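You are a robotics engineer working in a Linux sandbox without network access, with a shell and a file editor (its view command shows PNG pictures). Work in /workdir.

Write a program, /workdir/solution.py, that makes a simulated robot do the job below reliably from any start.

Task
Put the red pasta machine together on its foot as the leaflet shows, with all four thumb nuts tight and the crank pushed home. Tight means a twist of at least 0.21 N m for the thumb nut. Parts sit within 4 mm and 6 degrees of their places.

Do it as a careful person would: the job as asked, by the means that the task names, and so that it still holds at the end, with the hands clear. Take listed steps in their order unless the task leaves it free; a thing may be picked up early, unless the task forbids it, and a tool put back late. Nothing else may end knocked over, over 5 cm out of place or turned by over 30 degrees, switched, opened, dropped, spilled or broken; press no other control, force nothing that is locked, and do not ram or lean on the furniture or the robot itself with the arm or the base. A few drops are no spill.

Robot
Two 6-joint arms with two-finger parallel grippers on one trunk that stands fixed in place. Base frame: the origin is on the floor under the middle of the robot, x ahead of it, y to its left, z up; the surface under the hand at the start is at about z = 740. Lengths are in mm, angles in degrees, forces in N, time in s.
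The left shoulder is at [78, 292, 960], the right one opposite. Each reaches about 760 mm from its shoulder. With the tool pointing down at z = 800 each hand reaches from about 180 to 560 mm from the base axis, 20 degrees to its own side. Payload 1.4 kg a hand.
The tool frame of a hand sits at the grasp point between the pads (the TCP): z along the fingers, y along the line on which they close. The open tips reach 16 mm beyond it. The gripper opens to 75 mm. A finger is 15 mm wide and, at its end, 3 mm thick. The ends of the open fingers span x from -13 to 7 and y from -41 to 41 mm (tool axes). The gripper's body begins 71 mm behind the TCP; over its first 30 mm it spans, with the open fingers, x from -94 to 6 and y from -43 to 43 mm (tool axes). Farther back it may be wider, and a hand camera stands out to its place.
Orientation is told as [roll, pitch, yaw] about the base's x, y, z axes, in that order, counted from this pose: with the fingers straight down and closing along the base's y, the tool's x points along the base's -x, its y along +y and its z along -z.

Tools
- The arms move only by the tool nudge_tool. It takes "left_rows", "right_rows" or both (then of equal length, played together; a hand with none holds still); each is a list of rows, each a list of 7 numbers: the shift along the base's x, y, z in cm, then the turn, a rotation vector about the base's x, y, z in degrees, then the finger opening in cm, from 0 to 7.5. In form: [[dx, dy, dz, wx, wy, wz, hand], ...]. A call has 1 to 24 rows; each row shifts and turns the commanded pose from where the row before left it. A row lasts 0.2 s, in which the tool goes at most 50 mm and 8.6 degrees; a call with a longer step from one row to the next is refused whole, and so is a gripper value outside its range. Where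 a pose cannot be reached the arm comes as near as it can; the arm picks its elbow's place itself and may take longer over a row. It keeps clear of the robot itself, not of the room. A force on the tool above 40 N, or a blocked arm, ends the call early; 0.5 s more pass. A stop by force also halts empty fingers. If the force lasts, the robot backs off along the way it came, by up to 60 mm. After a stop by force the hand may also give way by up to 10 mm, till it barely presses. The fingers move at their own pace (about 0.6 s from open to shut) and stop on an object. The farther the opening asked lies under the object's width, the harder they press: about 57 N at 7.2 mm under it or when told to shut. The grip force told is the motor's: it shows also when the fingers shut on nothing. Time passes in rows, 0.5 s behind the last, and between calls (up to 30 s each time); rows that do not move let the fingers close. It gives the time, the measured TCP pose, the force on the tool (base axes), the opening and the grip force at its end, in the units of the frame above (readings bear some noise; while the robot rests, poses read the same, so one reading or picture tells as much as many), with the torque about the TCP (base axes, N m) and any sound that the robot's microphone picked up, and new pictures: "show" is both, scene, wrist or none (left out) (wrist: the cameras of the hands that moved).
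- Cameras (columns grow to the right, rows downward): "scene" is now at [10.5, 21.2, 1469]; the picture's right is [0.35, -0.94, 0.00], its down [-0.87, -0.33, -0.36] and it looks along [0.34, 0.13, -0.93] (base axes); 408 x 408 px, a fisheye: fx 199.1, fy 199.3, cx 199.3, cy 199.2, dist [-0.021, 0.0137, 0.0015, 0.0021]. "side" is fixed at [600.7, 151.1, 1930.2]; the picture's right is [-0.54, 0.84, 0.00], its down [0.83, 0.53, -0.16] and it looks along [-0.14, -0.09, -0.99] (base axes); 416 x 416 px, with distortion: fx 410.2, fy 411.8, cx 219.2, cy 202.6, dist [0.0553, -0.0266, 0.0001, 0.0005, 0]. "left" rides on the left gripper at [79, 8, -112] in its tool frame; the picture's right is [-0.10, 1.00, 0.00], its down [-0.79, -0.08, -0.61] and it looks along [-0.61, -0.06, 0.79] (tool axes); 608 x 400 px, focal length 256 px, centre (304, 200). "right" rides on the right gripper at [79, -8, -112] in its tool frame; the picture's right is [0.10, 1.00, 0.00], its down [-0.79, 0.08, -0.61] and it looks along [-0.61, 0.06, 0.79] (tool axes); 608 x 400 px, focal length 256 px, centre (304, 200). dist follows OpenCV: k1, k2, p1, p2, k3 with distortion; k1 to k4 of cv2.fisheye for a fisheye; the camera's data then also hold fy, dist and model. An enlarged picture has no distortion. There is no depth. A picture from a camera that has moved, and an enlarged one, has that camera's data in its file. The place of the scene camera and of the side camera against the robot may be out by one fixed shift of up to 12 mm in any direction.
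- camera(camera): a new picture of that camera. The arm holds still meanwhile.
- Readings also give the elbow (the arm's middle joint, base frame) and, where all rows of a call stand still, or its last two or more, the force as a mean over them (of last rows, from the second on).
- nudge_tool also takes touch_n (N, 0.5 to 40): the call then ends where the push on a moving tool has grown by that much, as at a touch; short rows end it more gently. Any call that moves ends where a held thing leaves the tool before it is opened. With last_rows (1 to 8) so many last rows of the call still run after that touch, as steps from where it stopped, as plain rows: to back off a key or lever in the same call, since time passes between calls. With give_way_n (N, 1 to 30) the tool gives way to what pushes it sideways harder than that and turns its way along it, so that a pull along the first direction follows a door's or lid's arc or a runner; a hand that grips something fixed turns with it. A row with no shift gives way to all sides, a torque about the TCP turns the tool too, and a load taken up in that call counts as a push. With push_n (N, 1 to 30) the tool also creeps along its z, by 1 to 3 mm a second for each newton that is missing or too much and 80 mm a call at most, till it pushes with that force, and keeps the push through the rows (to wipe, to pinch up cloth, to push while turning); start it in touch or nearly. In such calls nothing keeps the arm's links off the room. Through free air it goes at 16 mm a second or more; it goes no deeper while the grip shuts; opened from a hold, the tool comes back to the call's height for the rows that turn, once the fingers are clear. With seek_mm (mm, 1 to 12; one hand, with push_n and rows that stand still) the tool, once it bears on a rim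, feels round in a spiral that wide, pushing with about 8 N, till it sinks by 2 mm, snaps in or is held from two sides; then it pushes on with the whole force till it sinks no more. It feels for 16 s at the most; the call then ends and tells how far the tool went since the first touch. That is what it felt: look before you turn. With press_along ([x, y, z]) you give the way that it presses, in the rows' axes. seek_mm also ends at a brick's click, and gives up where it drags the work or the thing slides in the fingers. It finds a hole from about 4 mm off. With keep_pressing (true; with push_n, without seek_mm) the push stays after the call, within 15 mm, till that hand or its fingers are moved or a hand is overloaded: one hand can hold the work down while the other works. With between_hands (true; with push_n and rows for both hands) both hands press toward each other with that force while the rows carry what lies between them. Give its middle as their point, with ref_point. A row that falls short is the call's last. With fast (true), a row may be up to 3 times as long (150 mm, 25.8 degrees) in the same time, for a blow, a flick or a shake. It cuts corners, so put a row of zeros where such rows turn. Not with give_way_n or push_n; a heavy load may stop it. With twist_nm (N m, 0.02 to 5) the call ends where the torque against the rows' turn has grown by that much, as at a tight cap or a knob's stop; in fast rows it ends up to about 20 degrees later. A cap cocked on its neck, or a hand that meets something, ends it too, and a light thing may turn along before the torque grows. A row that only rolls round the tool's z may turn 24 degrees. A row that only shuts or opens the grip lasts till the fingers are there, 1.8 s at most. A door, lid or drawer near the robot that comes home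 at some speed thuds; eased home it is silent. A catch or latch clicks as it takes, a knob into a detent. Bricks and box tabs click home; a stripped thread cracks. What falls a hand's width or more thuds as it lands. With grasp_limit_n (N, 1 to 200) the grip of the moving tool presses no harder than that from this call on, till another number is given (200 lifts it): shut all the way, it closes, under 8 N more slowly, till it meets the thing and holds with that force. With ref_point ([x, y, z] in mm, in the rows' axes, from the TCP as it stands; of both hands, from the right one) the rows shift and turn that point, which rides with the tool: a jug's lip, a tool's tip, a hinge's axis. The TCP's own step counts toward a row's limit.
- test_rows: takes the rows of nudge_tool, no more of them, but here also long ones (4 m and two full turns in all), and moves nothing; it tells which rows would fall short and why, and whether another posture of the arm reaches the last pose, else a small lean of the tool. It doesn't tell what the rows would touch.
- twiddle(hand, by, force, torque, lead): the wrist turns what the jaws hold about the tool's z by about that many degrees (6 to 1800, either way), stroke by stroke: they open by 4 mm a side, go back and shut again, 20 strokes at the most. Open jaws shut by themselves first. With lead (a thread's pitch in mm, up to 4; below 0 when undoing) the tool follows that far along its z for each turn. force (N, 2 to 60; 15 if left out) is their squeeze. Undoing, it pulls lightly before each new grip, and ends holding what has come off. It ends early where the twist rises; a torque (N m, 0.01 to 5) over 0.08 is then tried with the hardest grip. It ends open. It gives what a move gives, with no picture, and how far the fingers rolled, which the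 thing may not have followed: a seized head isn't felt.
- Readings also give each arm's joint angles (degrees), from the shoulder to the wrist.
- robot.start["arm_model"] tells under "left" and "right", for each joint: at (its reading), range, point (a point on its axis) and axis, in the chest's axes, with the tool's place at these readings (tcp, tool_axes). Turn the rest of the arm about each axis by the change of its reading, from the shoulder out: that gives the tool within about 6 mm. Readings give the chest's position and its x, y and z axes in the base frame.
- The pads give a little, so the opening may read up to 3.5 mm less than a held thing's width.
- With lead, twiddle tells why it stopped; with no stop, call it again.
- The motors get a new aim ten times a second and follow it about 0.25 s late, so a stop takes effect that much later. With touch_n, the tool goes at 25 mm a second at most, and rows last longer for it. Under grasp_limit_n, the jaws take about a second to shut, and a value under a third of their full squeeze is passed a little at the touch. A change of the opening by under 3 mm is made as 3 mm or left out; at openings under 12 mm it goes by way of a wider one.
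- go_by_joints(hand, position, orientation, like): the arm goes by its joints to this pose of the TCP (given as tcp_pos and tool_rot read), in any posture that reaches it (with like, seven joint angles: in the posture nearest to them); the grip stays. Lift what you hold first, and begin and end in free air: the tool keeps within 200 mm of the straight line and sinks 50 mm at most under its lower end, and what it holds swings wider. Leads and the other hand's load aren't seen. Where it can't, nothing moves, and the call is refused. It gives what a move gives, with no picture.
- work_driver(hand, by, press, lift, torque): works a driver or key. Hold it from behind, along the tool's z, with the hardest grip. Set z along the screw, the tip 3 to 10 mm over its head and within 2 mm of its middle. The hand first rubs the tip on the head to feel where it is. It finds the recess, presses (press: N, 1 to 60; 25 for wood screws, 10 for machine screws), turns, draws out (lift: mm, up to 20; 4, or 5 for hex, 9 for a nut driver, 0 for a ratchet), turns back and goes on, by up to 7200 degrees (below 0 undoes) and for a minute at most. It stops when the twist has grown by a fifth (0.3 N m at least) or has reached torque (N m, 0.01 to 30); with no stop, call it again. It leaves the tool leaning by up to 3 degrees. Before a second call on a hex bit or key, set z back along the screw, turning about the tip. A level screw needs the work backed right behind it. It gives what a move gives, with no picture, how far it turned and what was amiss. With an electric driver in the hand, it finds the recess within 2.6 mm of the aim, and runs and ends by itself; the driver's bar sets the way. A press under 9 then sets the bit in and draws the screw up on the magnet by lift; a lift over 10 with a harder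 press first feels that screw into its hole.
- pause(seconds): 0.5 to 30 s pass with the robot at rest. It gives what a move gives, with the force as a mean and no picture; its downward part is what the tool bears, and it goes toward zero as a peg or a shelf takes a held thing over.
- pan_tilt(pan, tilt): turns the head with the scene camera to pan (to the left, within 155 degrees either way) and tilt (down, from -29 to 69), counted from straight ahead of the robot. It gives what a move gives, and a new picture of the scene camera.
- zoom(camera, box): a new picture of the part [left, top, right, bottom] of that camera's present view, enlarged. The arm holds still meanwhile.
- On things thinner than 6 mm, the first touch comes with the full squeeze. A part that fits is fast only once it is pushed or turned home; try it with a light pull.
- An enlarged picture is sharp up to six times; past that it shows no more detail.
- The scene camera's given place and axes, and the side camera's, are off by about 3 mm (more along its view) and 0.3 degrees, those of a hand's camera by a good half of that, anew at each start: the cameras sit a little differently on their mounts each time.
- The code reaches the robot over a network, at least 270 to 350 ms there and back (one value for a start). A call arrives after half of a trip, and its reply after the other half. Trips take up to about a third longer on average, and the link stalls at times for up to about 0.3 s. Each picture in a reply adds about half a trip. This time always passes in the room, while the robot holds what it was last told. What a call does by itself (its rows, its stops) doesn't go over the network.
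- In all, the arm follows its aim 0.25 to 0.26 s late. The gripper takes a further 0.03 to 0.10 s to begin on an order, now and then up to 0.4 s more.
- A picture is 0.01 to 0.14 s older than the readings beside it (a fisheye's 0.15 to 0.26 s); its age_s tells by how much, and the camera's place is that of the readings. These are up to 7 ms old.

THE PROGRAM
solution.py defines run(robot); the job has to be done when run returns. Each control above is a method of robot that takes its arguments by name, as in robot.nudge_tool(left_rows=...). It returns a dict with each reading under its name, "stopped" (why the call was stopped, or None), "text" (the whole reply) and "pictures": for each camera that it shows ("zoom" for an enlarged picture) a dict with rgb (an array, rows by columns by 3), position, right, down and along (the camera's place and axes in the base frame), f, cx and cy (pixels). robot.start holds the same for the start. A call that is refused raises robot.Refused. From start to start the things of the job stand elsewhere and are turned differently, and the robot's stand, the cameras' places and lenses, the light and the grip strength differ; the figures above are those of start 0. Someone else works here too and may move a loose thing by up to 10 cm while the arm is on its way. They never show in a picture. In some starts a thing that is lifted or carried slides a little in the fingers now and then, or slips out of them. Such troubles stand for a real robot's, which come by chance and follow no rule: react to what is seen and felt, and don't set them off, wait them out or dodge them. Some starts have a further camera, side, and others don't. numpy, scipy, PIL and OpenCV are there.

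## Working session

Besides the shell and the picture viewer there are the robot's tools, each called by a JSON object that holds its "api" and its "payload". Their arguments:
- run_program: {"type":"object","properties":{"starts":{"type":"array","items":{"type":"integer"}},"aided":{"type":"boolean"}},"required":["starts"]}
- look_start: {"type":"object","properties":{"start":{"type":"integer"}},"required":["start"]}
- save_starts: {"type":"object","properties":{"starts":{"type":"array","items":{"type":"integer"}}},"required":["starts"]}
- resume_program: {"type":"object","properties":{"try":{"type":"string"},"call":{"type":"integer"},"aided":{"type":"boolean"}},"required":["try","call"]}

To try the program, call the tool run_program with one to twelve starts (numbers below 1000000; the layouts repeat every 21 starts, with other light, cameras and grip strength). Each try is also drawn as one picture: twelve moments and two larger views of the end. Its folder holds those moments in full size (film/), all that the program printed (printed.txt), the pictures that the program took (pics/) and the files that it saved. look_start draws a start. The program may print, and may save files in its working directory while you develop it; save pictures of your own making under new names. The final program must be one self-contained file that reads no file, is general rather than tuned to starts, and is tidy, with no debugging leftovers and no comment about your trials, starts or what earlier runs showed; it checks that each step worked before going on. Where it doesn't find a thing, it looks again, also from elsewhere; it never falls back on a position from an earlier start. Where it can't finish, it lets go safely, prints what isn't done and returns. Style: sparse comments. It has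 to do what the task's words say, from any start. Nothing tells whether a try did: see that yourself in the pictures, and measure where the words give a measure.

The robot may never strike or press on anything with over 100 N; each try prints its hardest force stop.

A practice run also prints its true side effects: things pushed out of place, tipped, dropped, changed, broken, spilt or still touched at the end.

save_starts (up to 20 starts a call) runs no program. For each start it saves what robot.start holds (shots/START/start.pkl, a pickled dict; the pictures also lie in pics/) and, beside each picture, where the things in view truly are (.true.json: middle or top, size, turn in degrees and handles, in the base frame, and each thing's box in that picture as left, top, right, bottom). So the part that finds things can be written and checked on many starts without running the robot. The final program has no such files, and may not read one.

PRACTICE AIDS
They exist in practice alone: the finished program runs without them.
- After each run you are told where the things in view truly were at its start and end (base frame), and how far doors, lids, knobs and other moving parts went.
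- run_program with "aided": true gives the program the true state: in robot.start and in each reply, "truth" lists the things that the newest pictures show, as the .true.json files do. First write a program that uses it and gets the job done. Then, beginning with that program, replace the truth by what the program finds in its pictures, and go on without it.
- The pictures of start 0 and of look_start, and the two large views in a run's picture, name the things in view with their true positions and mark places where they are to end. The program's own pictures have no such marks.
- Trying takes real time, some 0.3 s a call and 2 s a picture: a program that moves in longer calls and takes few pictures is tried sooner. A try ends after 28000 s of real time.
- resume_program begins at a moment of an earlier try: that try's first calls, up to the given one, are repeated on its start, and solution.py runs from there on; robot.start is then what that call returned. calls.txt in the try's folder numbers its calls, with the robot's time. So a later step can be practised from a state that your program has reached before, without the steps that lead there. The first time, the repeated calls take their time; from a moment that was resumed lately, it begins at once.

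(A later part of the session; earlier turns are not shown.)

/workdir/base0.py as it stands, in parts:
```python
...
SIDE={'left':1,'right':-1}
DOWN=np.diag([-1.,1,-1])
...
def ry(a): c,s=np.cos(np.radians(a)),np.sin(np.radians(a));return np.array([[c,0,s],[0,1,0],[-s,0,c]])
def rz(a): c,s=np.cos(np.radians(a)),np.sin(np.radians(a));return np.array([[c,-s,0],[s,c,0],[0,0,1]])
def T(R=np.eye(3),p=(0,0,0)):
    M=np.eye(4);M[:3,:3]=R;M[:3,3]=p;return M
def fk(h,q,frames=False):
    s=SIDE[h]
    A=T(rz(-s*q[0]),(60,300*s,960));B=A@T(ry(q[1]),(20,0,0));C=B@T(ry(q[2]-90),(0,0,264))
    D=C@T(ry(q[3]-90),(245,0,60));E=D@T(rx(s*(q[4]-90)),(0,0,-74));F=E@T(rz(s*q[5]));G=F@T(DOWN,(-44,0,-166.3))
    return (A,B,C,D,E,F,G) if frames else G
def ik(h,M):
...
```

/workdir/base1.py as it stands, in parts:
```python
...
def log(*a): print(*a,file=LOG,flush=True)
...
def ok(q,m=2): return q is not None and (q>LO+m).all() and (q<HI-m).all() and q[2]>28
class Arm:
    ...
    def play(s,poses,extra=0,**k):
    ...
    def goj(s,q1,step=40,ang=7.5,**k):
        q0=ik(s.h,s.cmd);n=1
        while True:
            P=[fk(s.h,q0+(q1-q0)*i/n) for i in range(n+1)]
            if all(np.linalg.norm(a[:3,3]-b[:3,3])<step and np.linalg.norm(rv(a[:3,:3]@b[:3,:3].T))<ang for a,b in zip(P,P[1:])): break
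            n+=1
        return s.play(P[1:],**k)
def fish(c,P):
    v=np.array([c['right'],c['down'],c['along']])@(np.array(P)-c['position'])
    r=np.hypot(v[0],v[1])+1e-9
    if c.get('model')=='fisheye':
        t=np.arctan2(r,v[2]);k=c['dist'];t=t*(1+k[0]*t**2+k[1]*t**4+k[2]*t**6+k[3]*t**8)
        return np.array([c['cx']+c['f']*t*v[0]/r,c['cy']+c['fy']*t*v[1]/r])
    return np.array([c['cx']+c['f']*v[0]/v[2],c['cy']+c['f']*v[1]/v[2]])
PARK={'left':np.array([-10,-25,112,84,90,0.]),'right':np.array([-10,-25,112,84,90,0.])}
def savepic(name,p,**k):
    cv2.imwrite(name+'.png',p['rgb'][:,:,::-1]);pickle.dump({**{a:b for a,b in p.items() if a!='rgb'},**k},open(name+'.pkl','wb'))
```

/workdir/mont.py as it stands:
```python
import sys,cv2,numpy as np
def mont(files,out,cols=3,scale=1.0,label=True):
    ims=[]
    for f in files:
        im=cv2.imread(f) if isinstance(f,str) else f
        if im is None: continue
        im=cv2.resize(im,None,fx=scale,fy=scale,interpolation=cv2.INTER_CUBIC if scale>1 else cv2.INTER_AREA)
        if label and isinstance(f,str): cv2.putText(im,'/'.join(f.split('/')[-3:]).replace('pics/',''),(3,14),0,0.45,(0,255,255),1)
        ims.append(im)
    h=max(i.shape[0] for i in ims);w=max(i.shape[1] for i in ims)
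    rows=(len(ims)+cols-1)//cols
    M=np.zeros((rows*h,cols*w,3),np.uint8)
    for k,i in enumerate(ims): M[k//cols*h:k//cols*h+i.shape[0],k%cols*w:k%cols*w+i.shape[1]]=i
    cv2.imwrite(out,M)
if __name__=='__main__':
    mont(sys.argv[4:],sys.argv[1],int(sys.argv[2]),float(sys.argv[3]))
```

{"api": "run_program", "payload": {"starts": [19,20], "aided": true}}

```text
start 19: the program ran to its end; ended at 191 s after 120 calls; force stops 0; side effects: none; picture: runs/005_start19/film.png
truly, at the start (base frame, mm): dial side frame middle [373.0, 163.0, 771.0], turned 99.0 degrees; crank side frame middle [577.0, -412.0, 771.0], turned 161.0 degrees; dough chute middle [356.0, 46.0, 758.0], turned -178.0 degrees; scraper middle [675.0, -238.0, 747.0], turned 24.0 degrees; steel roller middle [321.0, -322.0, 760.0], turned -88.0 degrees; yoke middle [544.0, 190.0, 760.0], turned -102.0 degrees; scraper middle [457.0, -318.0, 755.0], turned -88.0 degrees; steel roller middle [373.0, -320.0, 760.0], turned -88.0 degrees; yoke middle [513.0, 318.0, 760.0], turned -101.0 degrees; brass bearing middle [474.0, 92.0, 755.0], turned 86.0 degrees; brass bearing middle [563.0, 432.0, 755.0], turned -150.0 degrees; brass bearing middle [481.0, 256.0, 755.0], turned -137.0 degrees; brass bearing middle [463.0, 365.0, 755.0], turned 77.0 degrees; hopper middle [343.0, 305.0, 758.0], turned 85.0 degrees; crank middle [421.0, -533.0, 750.0], turned -86.0 degrees; thumb nut middle [342.0, -460.0, 748.0], turned -96.0 degrees
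truly, at the end (base frame, mm): dial side frame middle [373.0, 163.0, 771.0], turned 99.0 degrees; crank side frame middle [577.0, -412.0, 771.0], turned 161.0 degrees; dough chute middle [356.0, 46.0, 758.0], turned -178.0 degrees; scraper middle [675.0, -238.0, 747.0], turned 24.0 degrees; steel roller middle [321.0, -322.0, 760.0], turned -88.0 degrees; yoke middle [544.0, 190.0, 760.0], turned -102.0 degrees; scraper middle [457.0, -318.0, 755.0], turned -88.0 degrees; steel roller middle [373.0, -320.0, 760.0], turned -88.0 degrees; yoke middle [513.0, 318.0, 760.0], turned -101.0 degrees; brass bearing middle [474.0, 92.0, 755.0], turned 86.0 degrees; brass bearing middle [563.0, 432.0, 755.0], turned -150.0 degrees; brass bearing middle [481.0, 256.0, 755.0], turned -137.0 degrees; brass bearing middle [463.0, 365.0, 755.0], turned 77.0 degrees; hopper middle [343.0, 305.0, 758.0], turned 85.0 degrees; crank middle [421.0, -533.0, 750.0], turned -86.0 degrees; thumb nut middle [342.0, -460.0, 748.0], turned -96.0 degrees

start 20: the program ran to its end; ended at 230 s after 143 calls; force stops 0; side effects: none; picture: runs/005_start20/film.png
truly, at the start (base frame, mm): dial side frame middle [562.0, 214.0, 771.0], turned -82.0 degrees; crank side frame middle [625.0, 14.0, 771.0], turned 7.0 degrees; dough chute middle [363.0, 23.0, 758.0], turned -101.0 degrees; scraper middle [435.0, -200.0, 755.0], turned -90.0 degrees; steel roller middle [335.0, -200.0, 760.0], turned -90.0 degrees; yoke middle [511.0, 520.0, 760.0], turned -19.0 degrees; scraper middle [645.0, -82.0, 747.0], turned -168.0 degrees; steel roller middle [388.0, -200.0, 760.0], turned -90.0 degrees; yoke middle [323.0, 241.0, 760.0], turned -171.0 degrees; brass bearing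 middle [476.0, 401.0, 755.0], turned -71.0 degrees; brass bearing middle [602.0, 370.0, 755.0], turned 43.0 degrees; brass bearing middle [585.0, 442.0, 755.0], turned 105.0 degrees; brass bearing middle [350.0, 371.0, 755.0], turned -89.0 degrees; hopper middle [520.0, 308.0, 758.0], turned -178.0 degrees; crank middle [440.0, -401.0, 750.0], turned -91.0 degrees; thumb nut middle [531.0, -439.0, 748.0], turned -143.0 degrees
truly, at the end (base frame, mm): dial side frame middle [562.0, 214.0, 771.0], turned -82.0 degrees; crank side frame middle [625.0, 14.0, 771.0], turned 7.0 degrees; dough chute middle [363.0, 23.0, 758.0], turned -101.0 degrees; scraper middle [435.0, -200.0, 755.0], turned -90.0 degrees; steel roller middle [335.0, -200.0, 760.0], turned -90.0 degrees; yoke middle [511.0, 520.0, 760.0], turned -19.0 degrees; scraper middle [645.0, -82.0, 747.0], turned -168.0 degrees; steel roller middle [388.0, -200.0, 760.0], turned -90.0 degrees; yoke middle [323.0, 241.0, 760.0], turned -171.0 degrees; brass bearing middle [476.0, 401.0, 755.0], turned -71.0 degrees; brass bearing middle [602.0, 370.0, 755.0], turned 43.0 degrees; brass bearing middle [585.0, 442.0, 755.0], turned 105.0 degrees; brass bearing middle [350.0, 371.0, 755.0], turned -89.0 degrees; hopper middle [520.0, 308.0, 758.0], turned -178.0 degrees; crank middle [440.0, -401.0, 750.0], turned -91.0 degrees; thumb nut middle [531.0, -439.0, 748.0], turned -143.0 degrees
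```

```bash
cd /workdir; head -30 runs/005_start19/log.txt | cut -c1-200 | tail -28; R=runs/005_start19; python3 mont.py v/a.png 3 1 $R/dial_side_frame?.png $R/crank_side_frame?.png runs/005_start20/dial_side_frame?.png
```

```text
[{'name': 'dial side frame', 'centre': [373.0, 163.0, 771.0], 'size': [34.0, 110.0, 62.0], 'yaw': 99.0, 'tilt': 0, 'foot_top_z': [740.0, 802.0]}, {'name': 'crank side frame', 'centre': [577.0, -412.0,
right t 9.9 cmd [440.6 -30.8 977.1] err [-9.7 -5.4  2.4] dq [-0.01, -1.94, 2.42, 0.51, -0.52, -0.3] F [-4.6, -3.3, -1.1] stopped None
right t 13.8 cmd [449.6 -28.5 980. ] err [1.5 1.4 6.3] dq [-0.41, -1.53, 1.25, -1.75, -1.11, 0.71] F [-0.6, -1.1, 0.2] stopped None
right t 19.6 cmd [462.8 -23.  983.8] err [ 3.3 -0.2  7.9] dq [0.17, -0.88, -0.19, -0.81, 0.98, -1.14] F [-4.0, -2.2, -2.7] stopped None
right t 23.6 cmd [414.6 -48.5 962.7] err [ -0.3  -0.7 -10.6] dq [-0.24, 2.05, -1.04, 1.28, -0.26, 0.95] F [3.4, 2.4, 0.1] stopped None
right t 27.8 cmd [ 201.9 -325.  1027.8] err [ 9.9 -0.6  1.7] dq [1.13, 0.22, -0.53, -1.87, 0.86, 0.81] F [1.9, 0.7, 1.9] stopped None
left t 30.8 cmd [391.4 146.2 939. ] err [-11.3   2.5   1.8] dq [0.09, -1.5, 2.39, 0.5, -0.71, -0.17] F [-2.7, 1.7, -0.6] stopped None
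left t 34.8 cmd [357.8 174.7 939.7] err [-1.9 -0.3 -2. ] dq [0.37, 1.29, -1.17, 1.5, 0.3, -0.88] F [3.6, -1.4, 1.9] stopped None
left t 40.7 cmd [338.3 165.7 937.2] err [-1.5 -0.3 -3. ] dq [-0.41, 1.34, -1.04, 1.2, -1.03, 0.79] F [3.1, -1.3, 1.4] stopped None
left t 44.8 cmd [299.2 186.6 922.1] err [-2.1 -3.3  1.5] dq [0.44, 0.97, -1.41, 1.73, -0.79, -0.61] F [1.6, -1.7, 1.1] stopped None
left t 47.9 cmd [ 201.9  325.  1027.8] err [12.3 -0.6 -7.3] dq [1.67, 1.15, 1.07, -3.28, 1.16, 2.04] F [-0.9, 0.4, -1.3] stopped None
right t 51.1 cmd [ 544.2 -396.7  936.9] err [-11.    2.1   2.4] dq [0.23, -2.42, 3.79, -0.07, 0.49, -0.77] F [-4.8, 1.0, -1.5] stopped None
right t 55.1 cmd [ 547.3 -393.9  937.2] err [ 2.8 -1.8  9.9] dq [-0.28, -1.38, 0.38, -1.08, -0.19, 0.93] F [-6.4, 0.4, -2.2] stopped None
right t 61.0 cmd [ 543.5 -409.5  937.5] err [ -5.6   0.2 -17. ] dq [0.24, 2.16, -0.51, 1.35, 1.1, -0.97] F [5.5, -0.4, 0.8] stopped None
right t 65.0 cmd [ 503.4 -387.9  922.1] err [ -2.6   0.6 -12.7] dq [-0.32, 2.2, -1.03, 1.51, -0.7, 0.7] F [4.1, -0.3, -0.3] stopped None
right t 68.6 cmd [ 201.9 -325.  1027.8] err [10.2 -1.7 -0.2] dq [-0.31, 0.19, -0.07, -2.32, -0.21, 0.48] F [1.0, -0.7, 1.7] stopped None
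left t 72.2 cmd [357.5  34.2 927.4] err [-2.8  7.4  4.7] dq [-0.29, -0.06, -0.67, 2.33, 0.39, -0.75] F [-3.1, 2.2, -0.3] stopped None
left t 76.2 cmd [344.9  61.6 926.7] err [-0.8  0.7 -6.5] dq [0.46, 1.88, -1.31, 1.34, 0.94, -0.84] F [2.2, -1.6, 0.3] stopped None
left t 82.0 cmd [323.6  58.8 924.2] err [-1.7  1.2 -5.5] dq [-0.51, 1.61, -1.12, 1.42, -1.14, 0.78] F [1.8, -2.4, 0.0] stopped None
left t 86.2 cmd [287.1  94.6 916.3] err [-1.7 -3.  -0.1] dq [0.15, 1.41, -1.68, 1.75, -1.08, -0.78] F [1.4, -1.7, 0.3] stopped None
left t 89.6 cmd [ 201.9  325.  1027.8] err [ 6.6  1.2 -4. ] dq [0.87, 0.56, 0.63, -1.87, 1.1, 1.15] F [-1.1, -1.3, -2.2] stopped None
right t 93.4 cmd [ 598.4 -237.7  919.8] err [-6.6  0.2  6. ] dq [-0.09, -0.6, -0.52, 2.11, -0.77, -0.57] F [-6.5, -1.0, -1.2] stopped None
right t 97.4 cmd [ 604.9 -238.   922.5] err [ 4.3  0.2 11.3] dq [-0.43, -1.46, 0.51, -1.4, -1.12, 0.76] F [-2.8, 0.0, -1.1] stopped None
right t 103.2 cmd [ 603.7 -245.4  921.9] err [ -4.3  -0.4 -20.2] dq [0.31, 2.8, -1.53, 1.9, 1.0, -0.79] F [5.7, 0.5, -0.6] stopped None
right t 107.1 cmd [ 576.8 -239.9  919.7] err [ -4.2   0.3 -17.3] dq [-0.33, 2.15, -0.49, 1.11, -1.03, 1.02] F [5.7, -0.1, 1.0] stopped None
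right t 111.1 cmd [ 201.9 -325.  1027.8] err [ 6.9 -0.1  3.6] dq [-0.04, -0.21, -0.76, -1.13, -0.35, 0.26] F [1.1, 0.3, 1.9] stopped None
right t 113.5 cmd [ 359.7 -317.2  925.3] err [-8.6  0.2  3.1] dq [-0.22, -0.8, 0.91, 1.19, -0.42, -0.53] F [-2.4, 0.1, 0.2] stopped None
right t 117.7 cmd [ 289.2 -307.9  926.2] err [-2.8  1.3 -2.2] dq [-0.42, 1.19, -0.68, 1.13, -1.04, 0.72] F [3.0, -0.3, 1.0] stopped None
```

View /workdir/v/a.png

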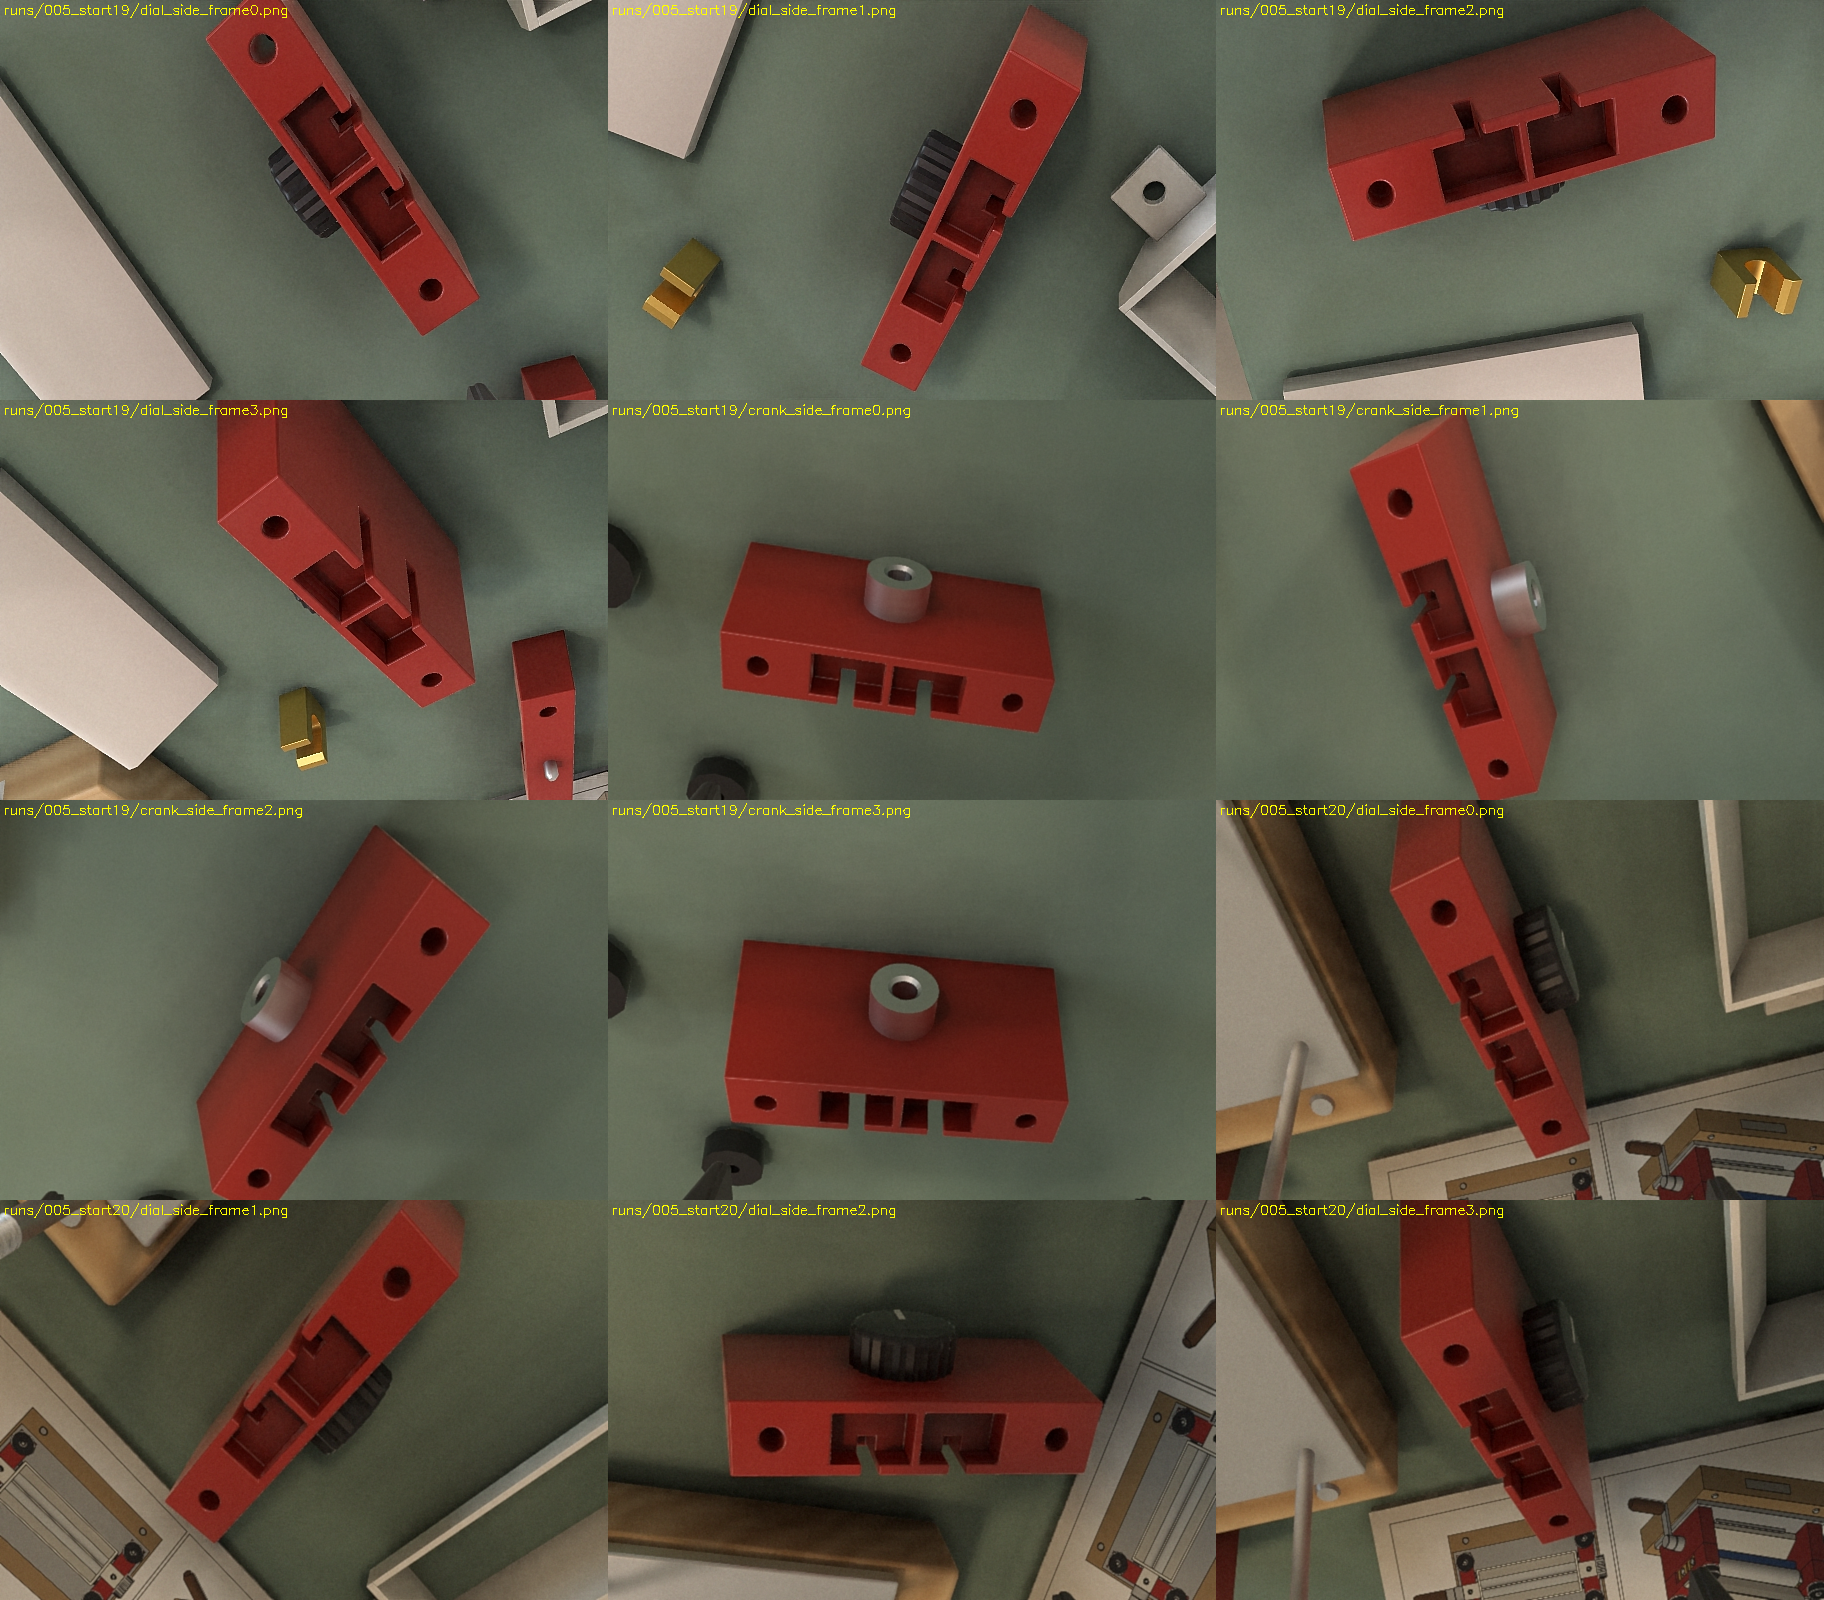

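```bash
cd /workdir; R=runs/005_start19; S=runs/005_start20; python3 mont.py v/a.png 3 1 $R/foot[013].png $S/foot[03].png $R/dough_chute[13].png $S/dough_chute[013].png $R/scraper[03].png; python3 mont.py v/b.png 3 1 $S/scraper[13].png $R/steel_roller[03].png $R/yoke[0-3].png $S/yoke[13].png $R/brass_bearing[13].png;  python3 mont.py v/c.png 3 1 $S/brass_bearing[03].png $R/hopper[013].png $S/hopper3.png $S/crank[0-3].png $S/thumb_nut[03].png
```

```text
(no output)
```

View /workdir/v/a.png

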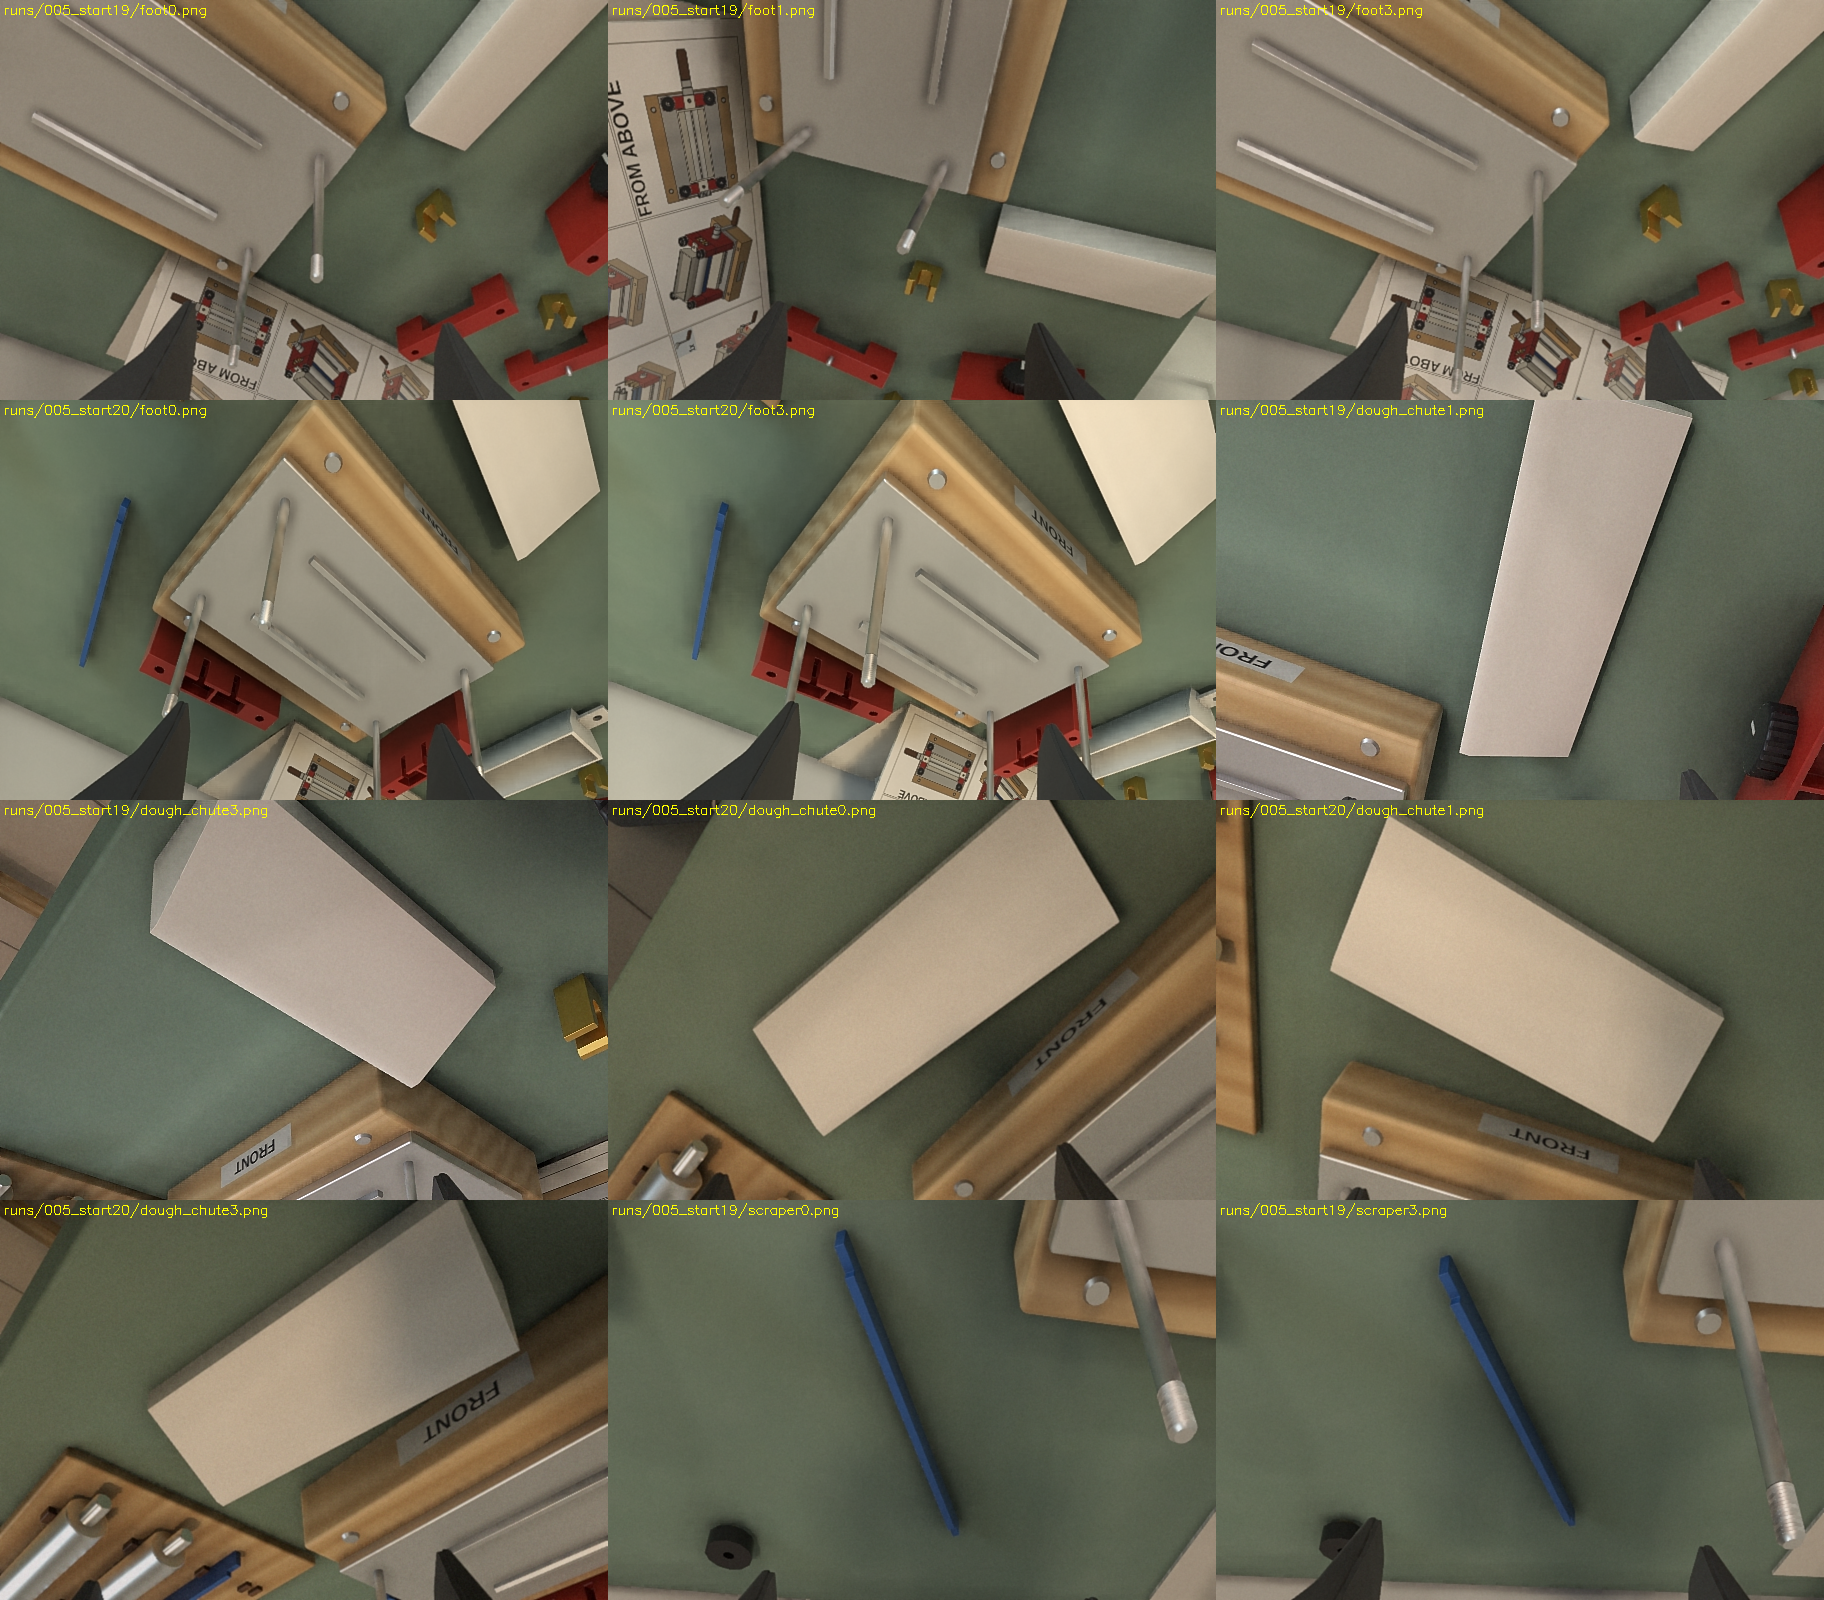

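View /workdir/v/b.png

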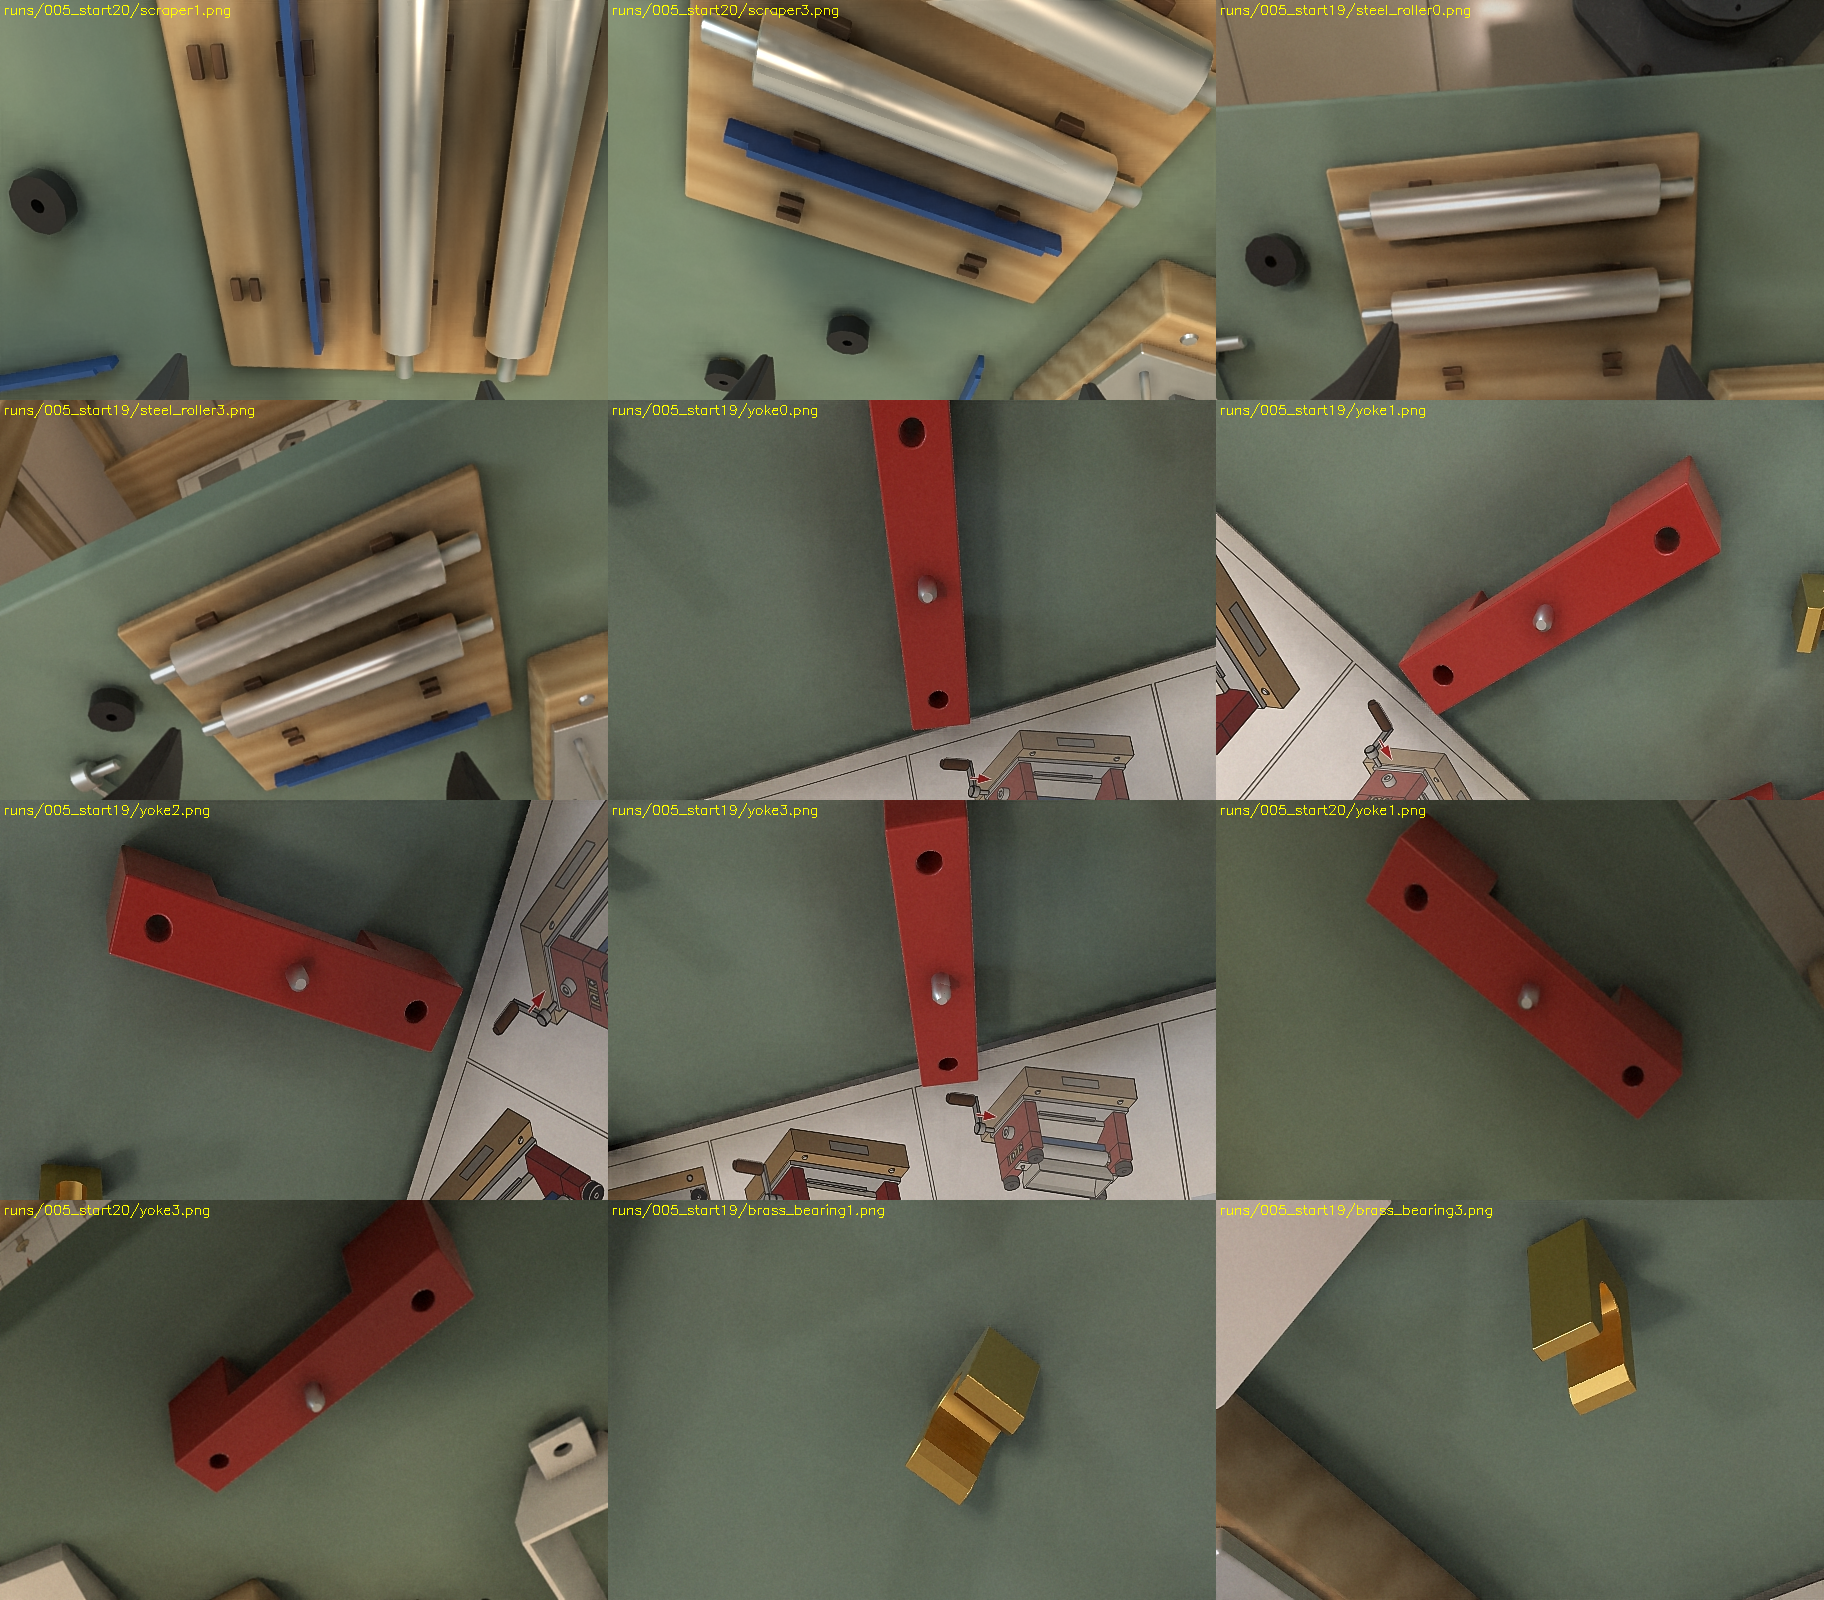

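View /workdir/v/c.png

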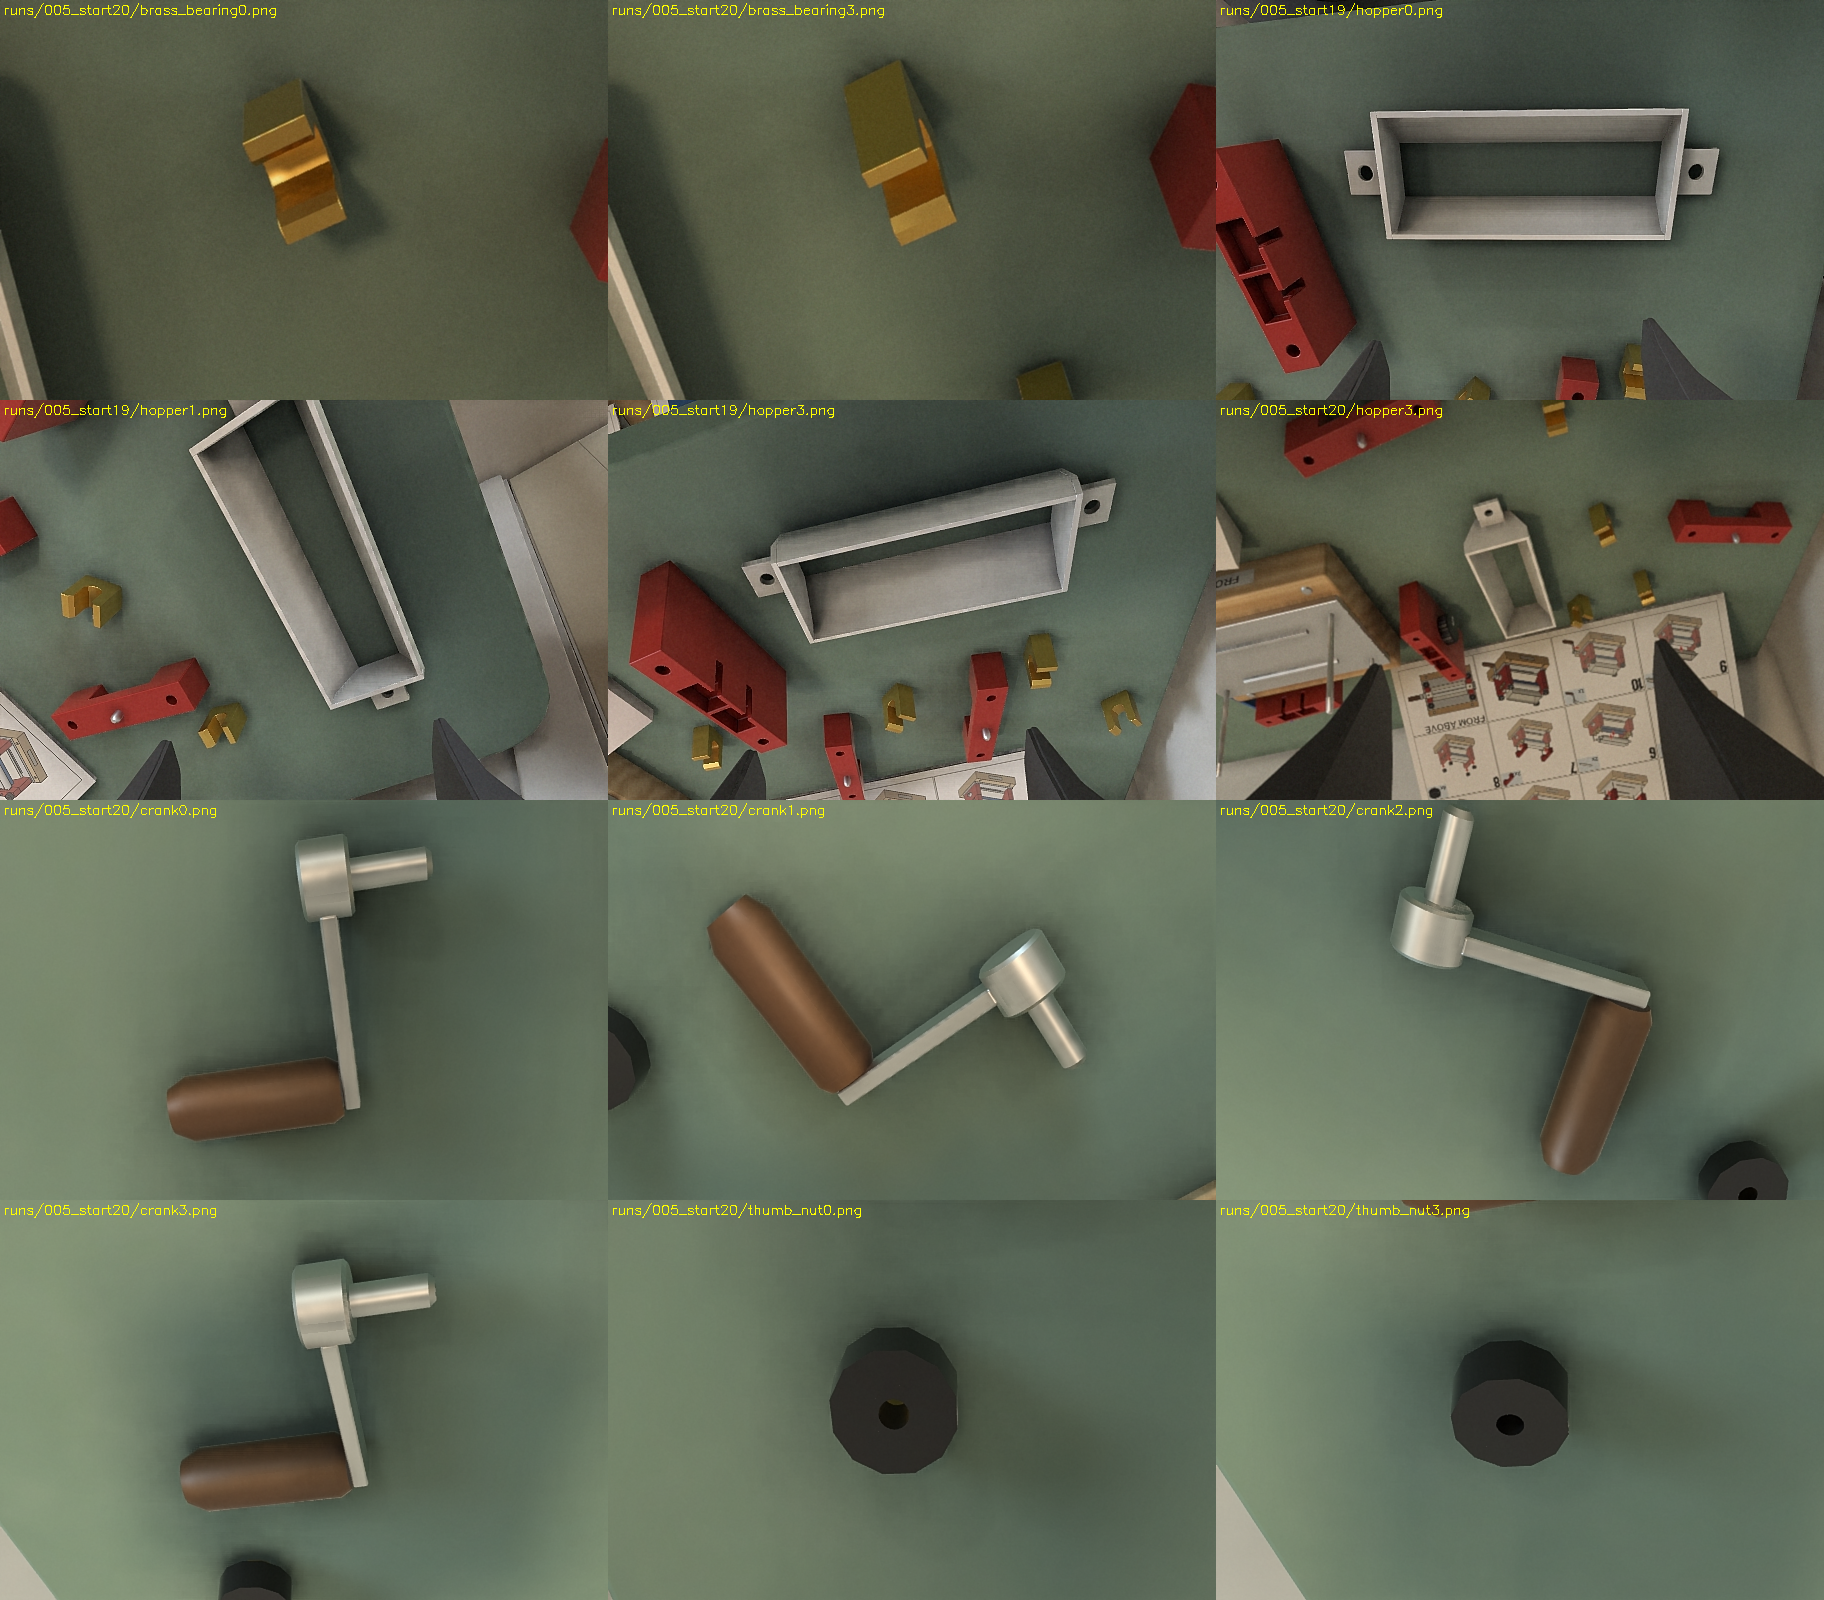

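```bash
cd /workdir; cat base0.py base1.py > solution.py; cat >> solution.py <<'E'
def zoomat(robot,cam,pic,P,hw,name,**k):
    H,W=pic['rgb'].shape[:2];u,v=fish(pic,P);hh=hw*H/W
    u=np.clip(u,hw,W-hw);v=np.clip(v,hh,H-hh)
    r=robot.zoom(camera=cam,box=[float(u-hw),float(v-hh),float(u+hw),float(v+hh)])
    savepic(name,r['pictures']['zoom'],**k);return r
def run(robot):
    A={h:Arm(robot,h) for h in SIDE}
    for h in SIDE: A[h].goj(PARK[h])
    c=robot.pan_tilt(pan=0,tilt=55)['pictures']['scene'];savepic('scene',c)
    r=zoomat(robot,'scene',c,(510,0,790),36,'headfoot');log(r['truth'])
    r=zoomat(robot,'scene',c,(550,-350,740),60,'headright');log(r['truth'])
    rng=np.random.default_rng(1)
    rec=[]
    a=A['right'];q0=ik('right',T(rz(10)@ry(-20)@DOWN,(480,-250,900)))
    a.goj(q0)
    seq=[0]*3+[.5]*10+[0]*2+[-.5]*20+[.25]*24+[0,0]+[-3,0,3,0,-6,0,6,0]
    q=q0.copy()
    for d in seq:
        q=q+d*np.array([.4,1,-.8,1,.7,.7]);r=a.play([fk('right',q)])
        rec.append((r['time_s'],q.copy(),{k:v for k,v in r.items() if k.startswith('right')}))
    r=robot.pause(seconds=10);rec.append((r['time_s'],q.copy(),{k:v for k,v in r.items() if k.startswith('right')}))
    pickle.dump(rec,open('fric.pkl','wb'))
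    a.goj(PARK['right'])
    for h in SIDE:
        a=A[h];n=0
        while n<14:
            P=np.array([510,0,790.]);az=np.degrees(np.arctan2(P[1]-300*SIDE[h],P[0]-60))
            R=rz(az+rng.uniform(-40,40))@ry(-rng.uniform(-5,40))@rz(rng.uniform(-90,90))@DOWN
            d=np.array([-np.sin(np.radians(14)),0,np.cos(np.radians(14))])
            p=P-R@d*rng.uniform(300,380)-R@[79,8*SIDE[h],-112]
            q=ik(h,T(R,p))
            if not ok(q) or p[2]<950 or p[0]>520: continue
            r=a.goj(q,extra=1);pic=robot.camera(camera=h)['pictures'][h]
            info={k:v for k,v in r.items() if k.startswith(h)}
            zoomat(robot,h,pic,P,190,f'cal_{h}{n}',info=info,qcmd=q);n+=1
        a.goj(PARK[h])
E
```

```text
(no output)
```

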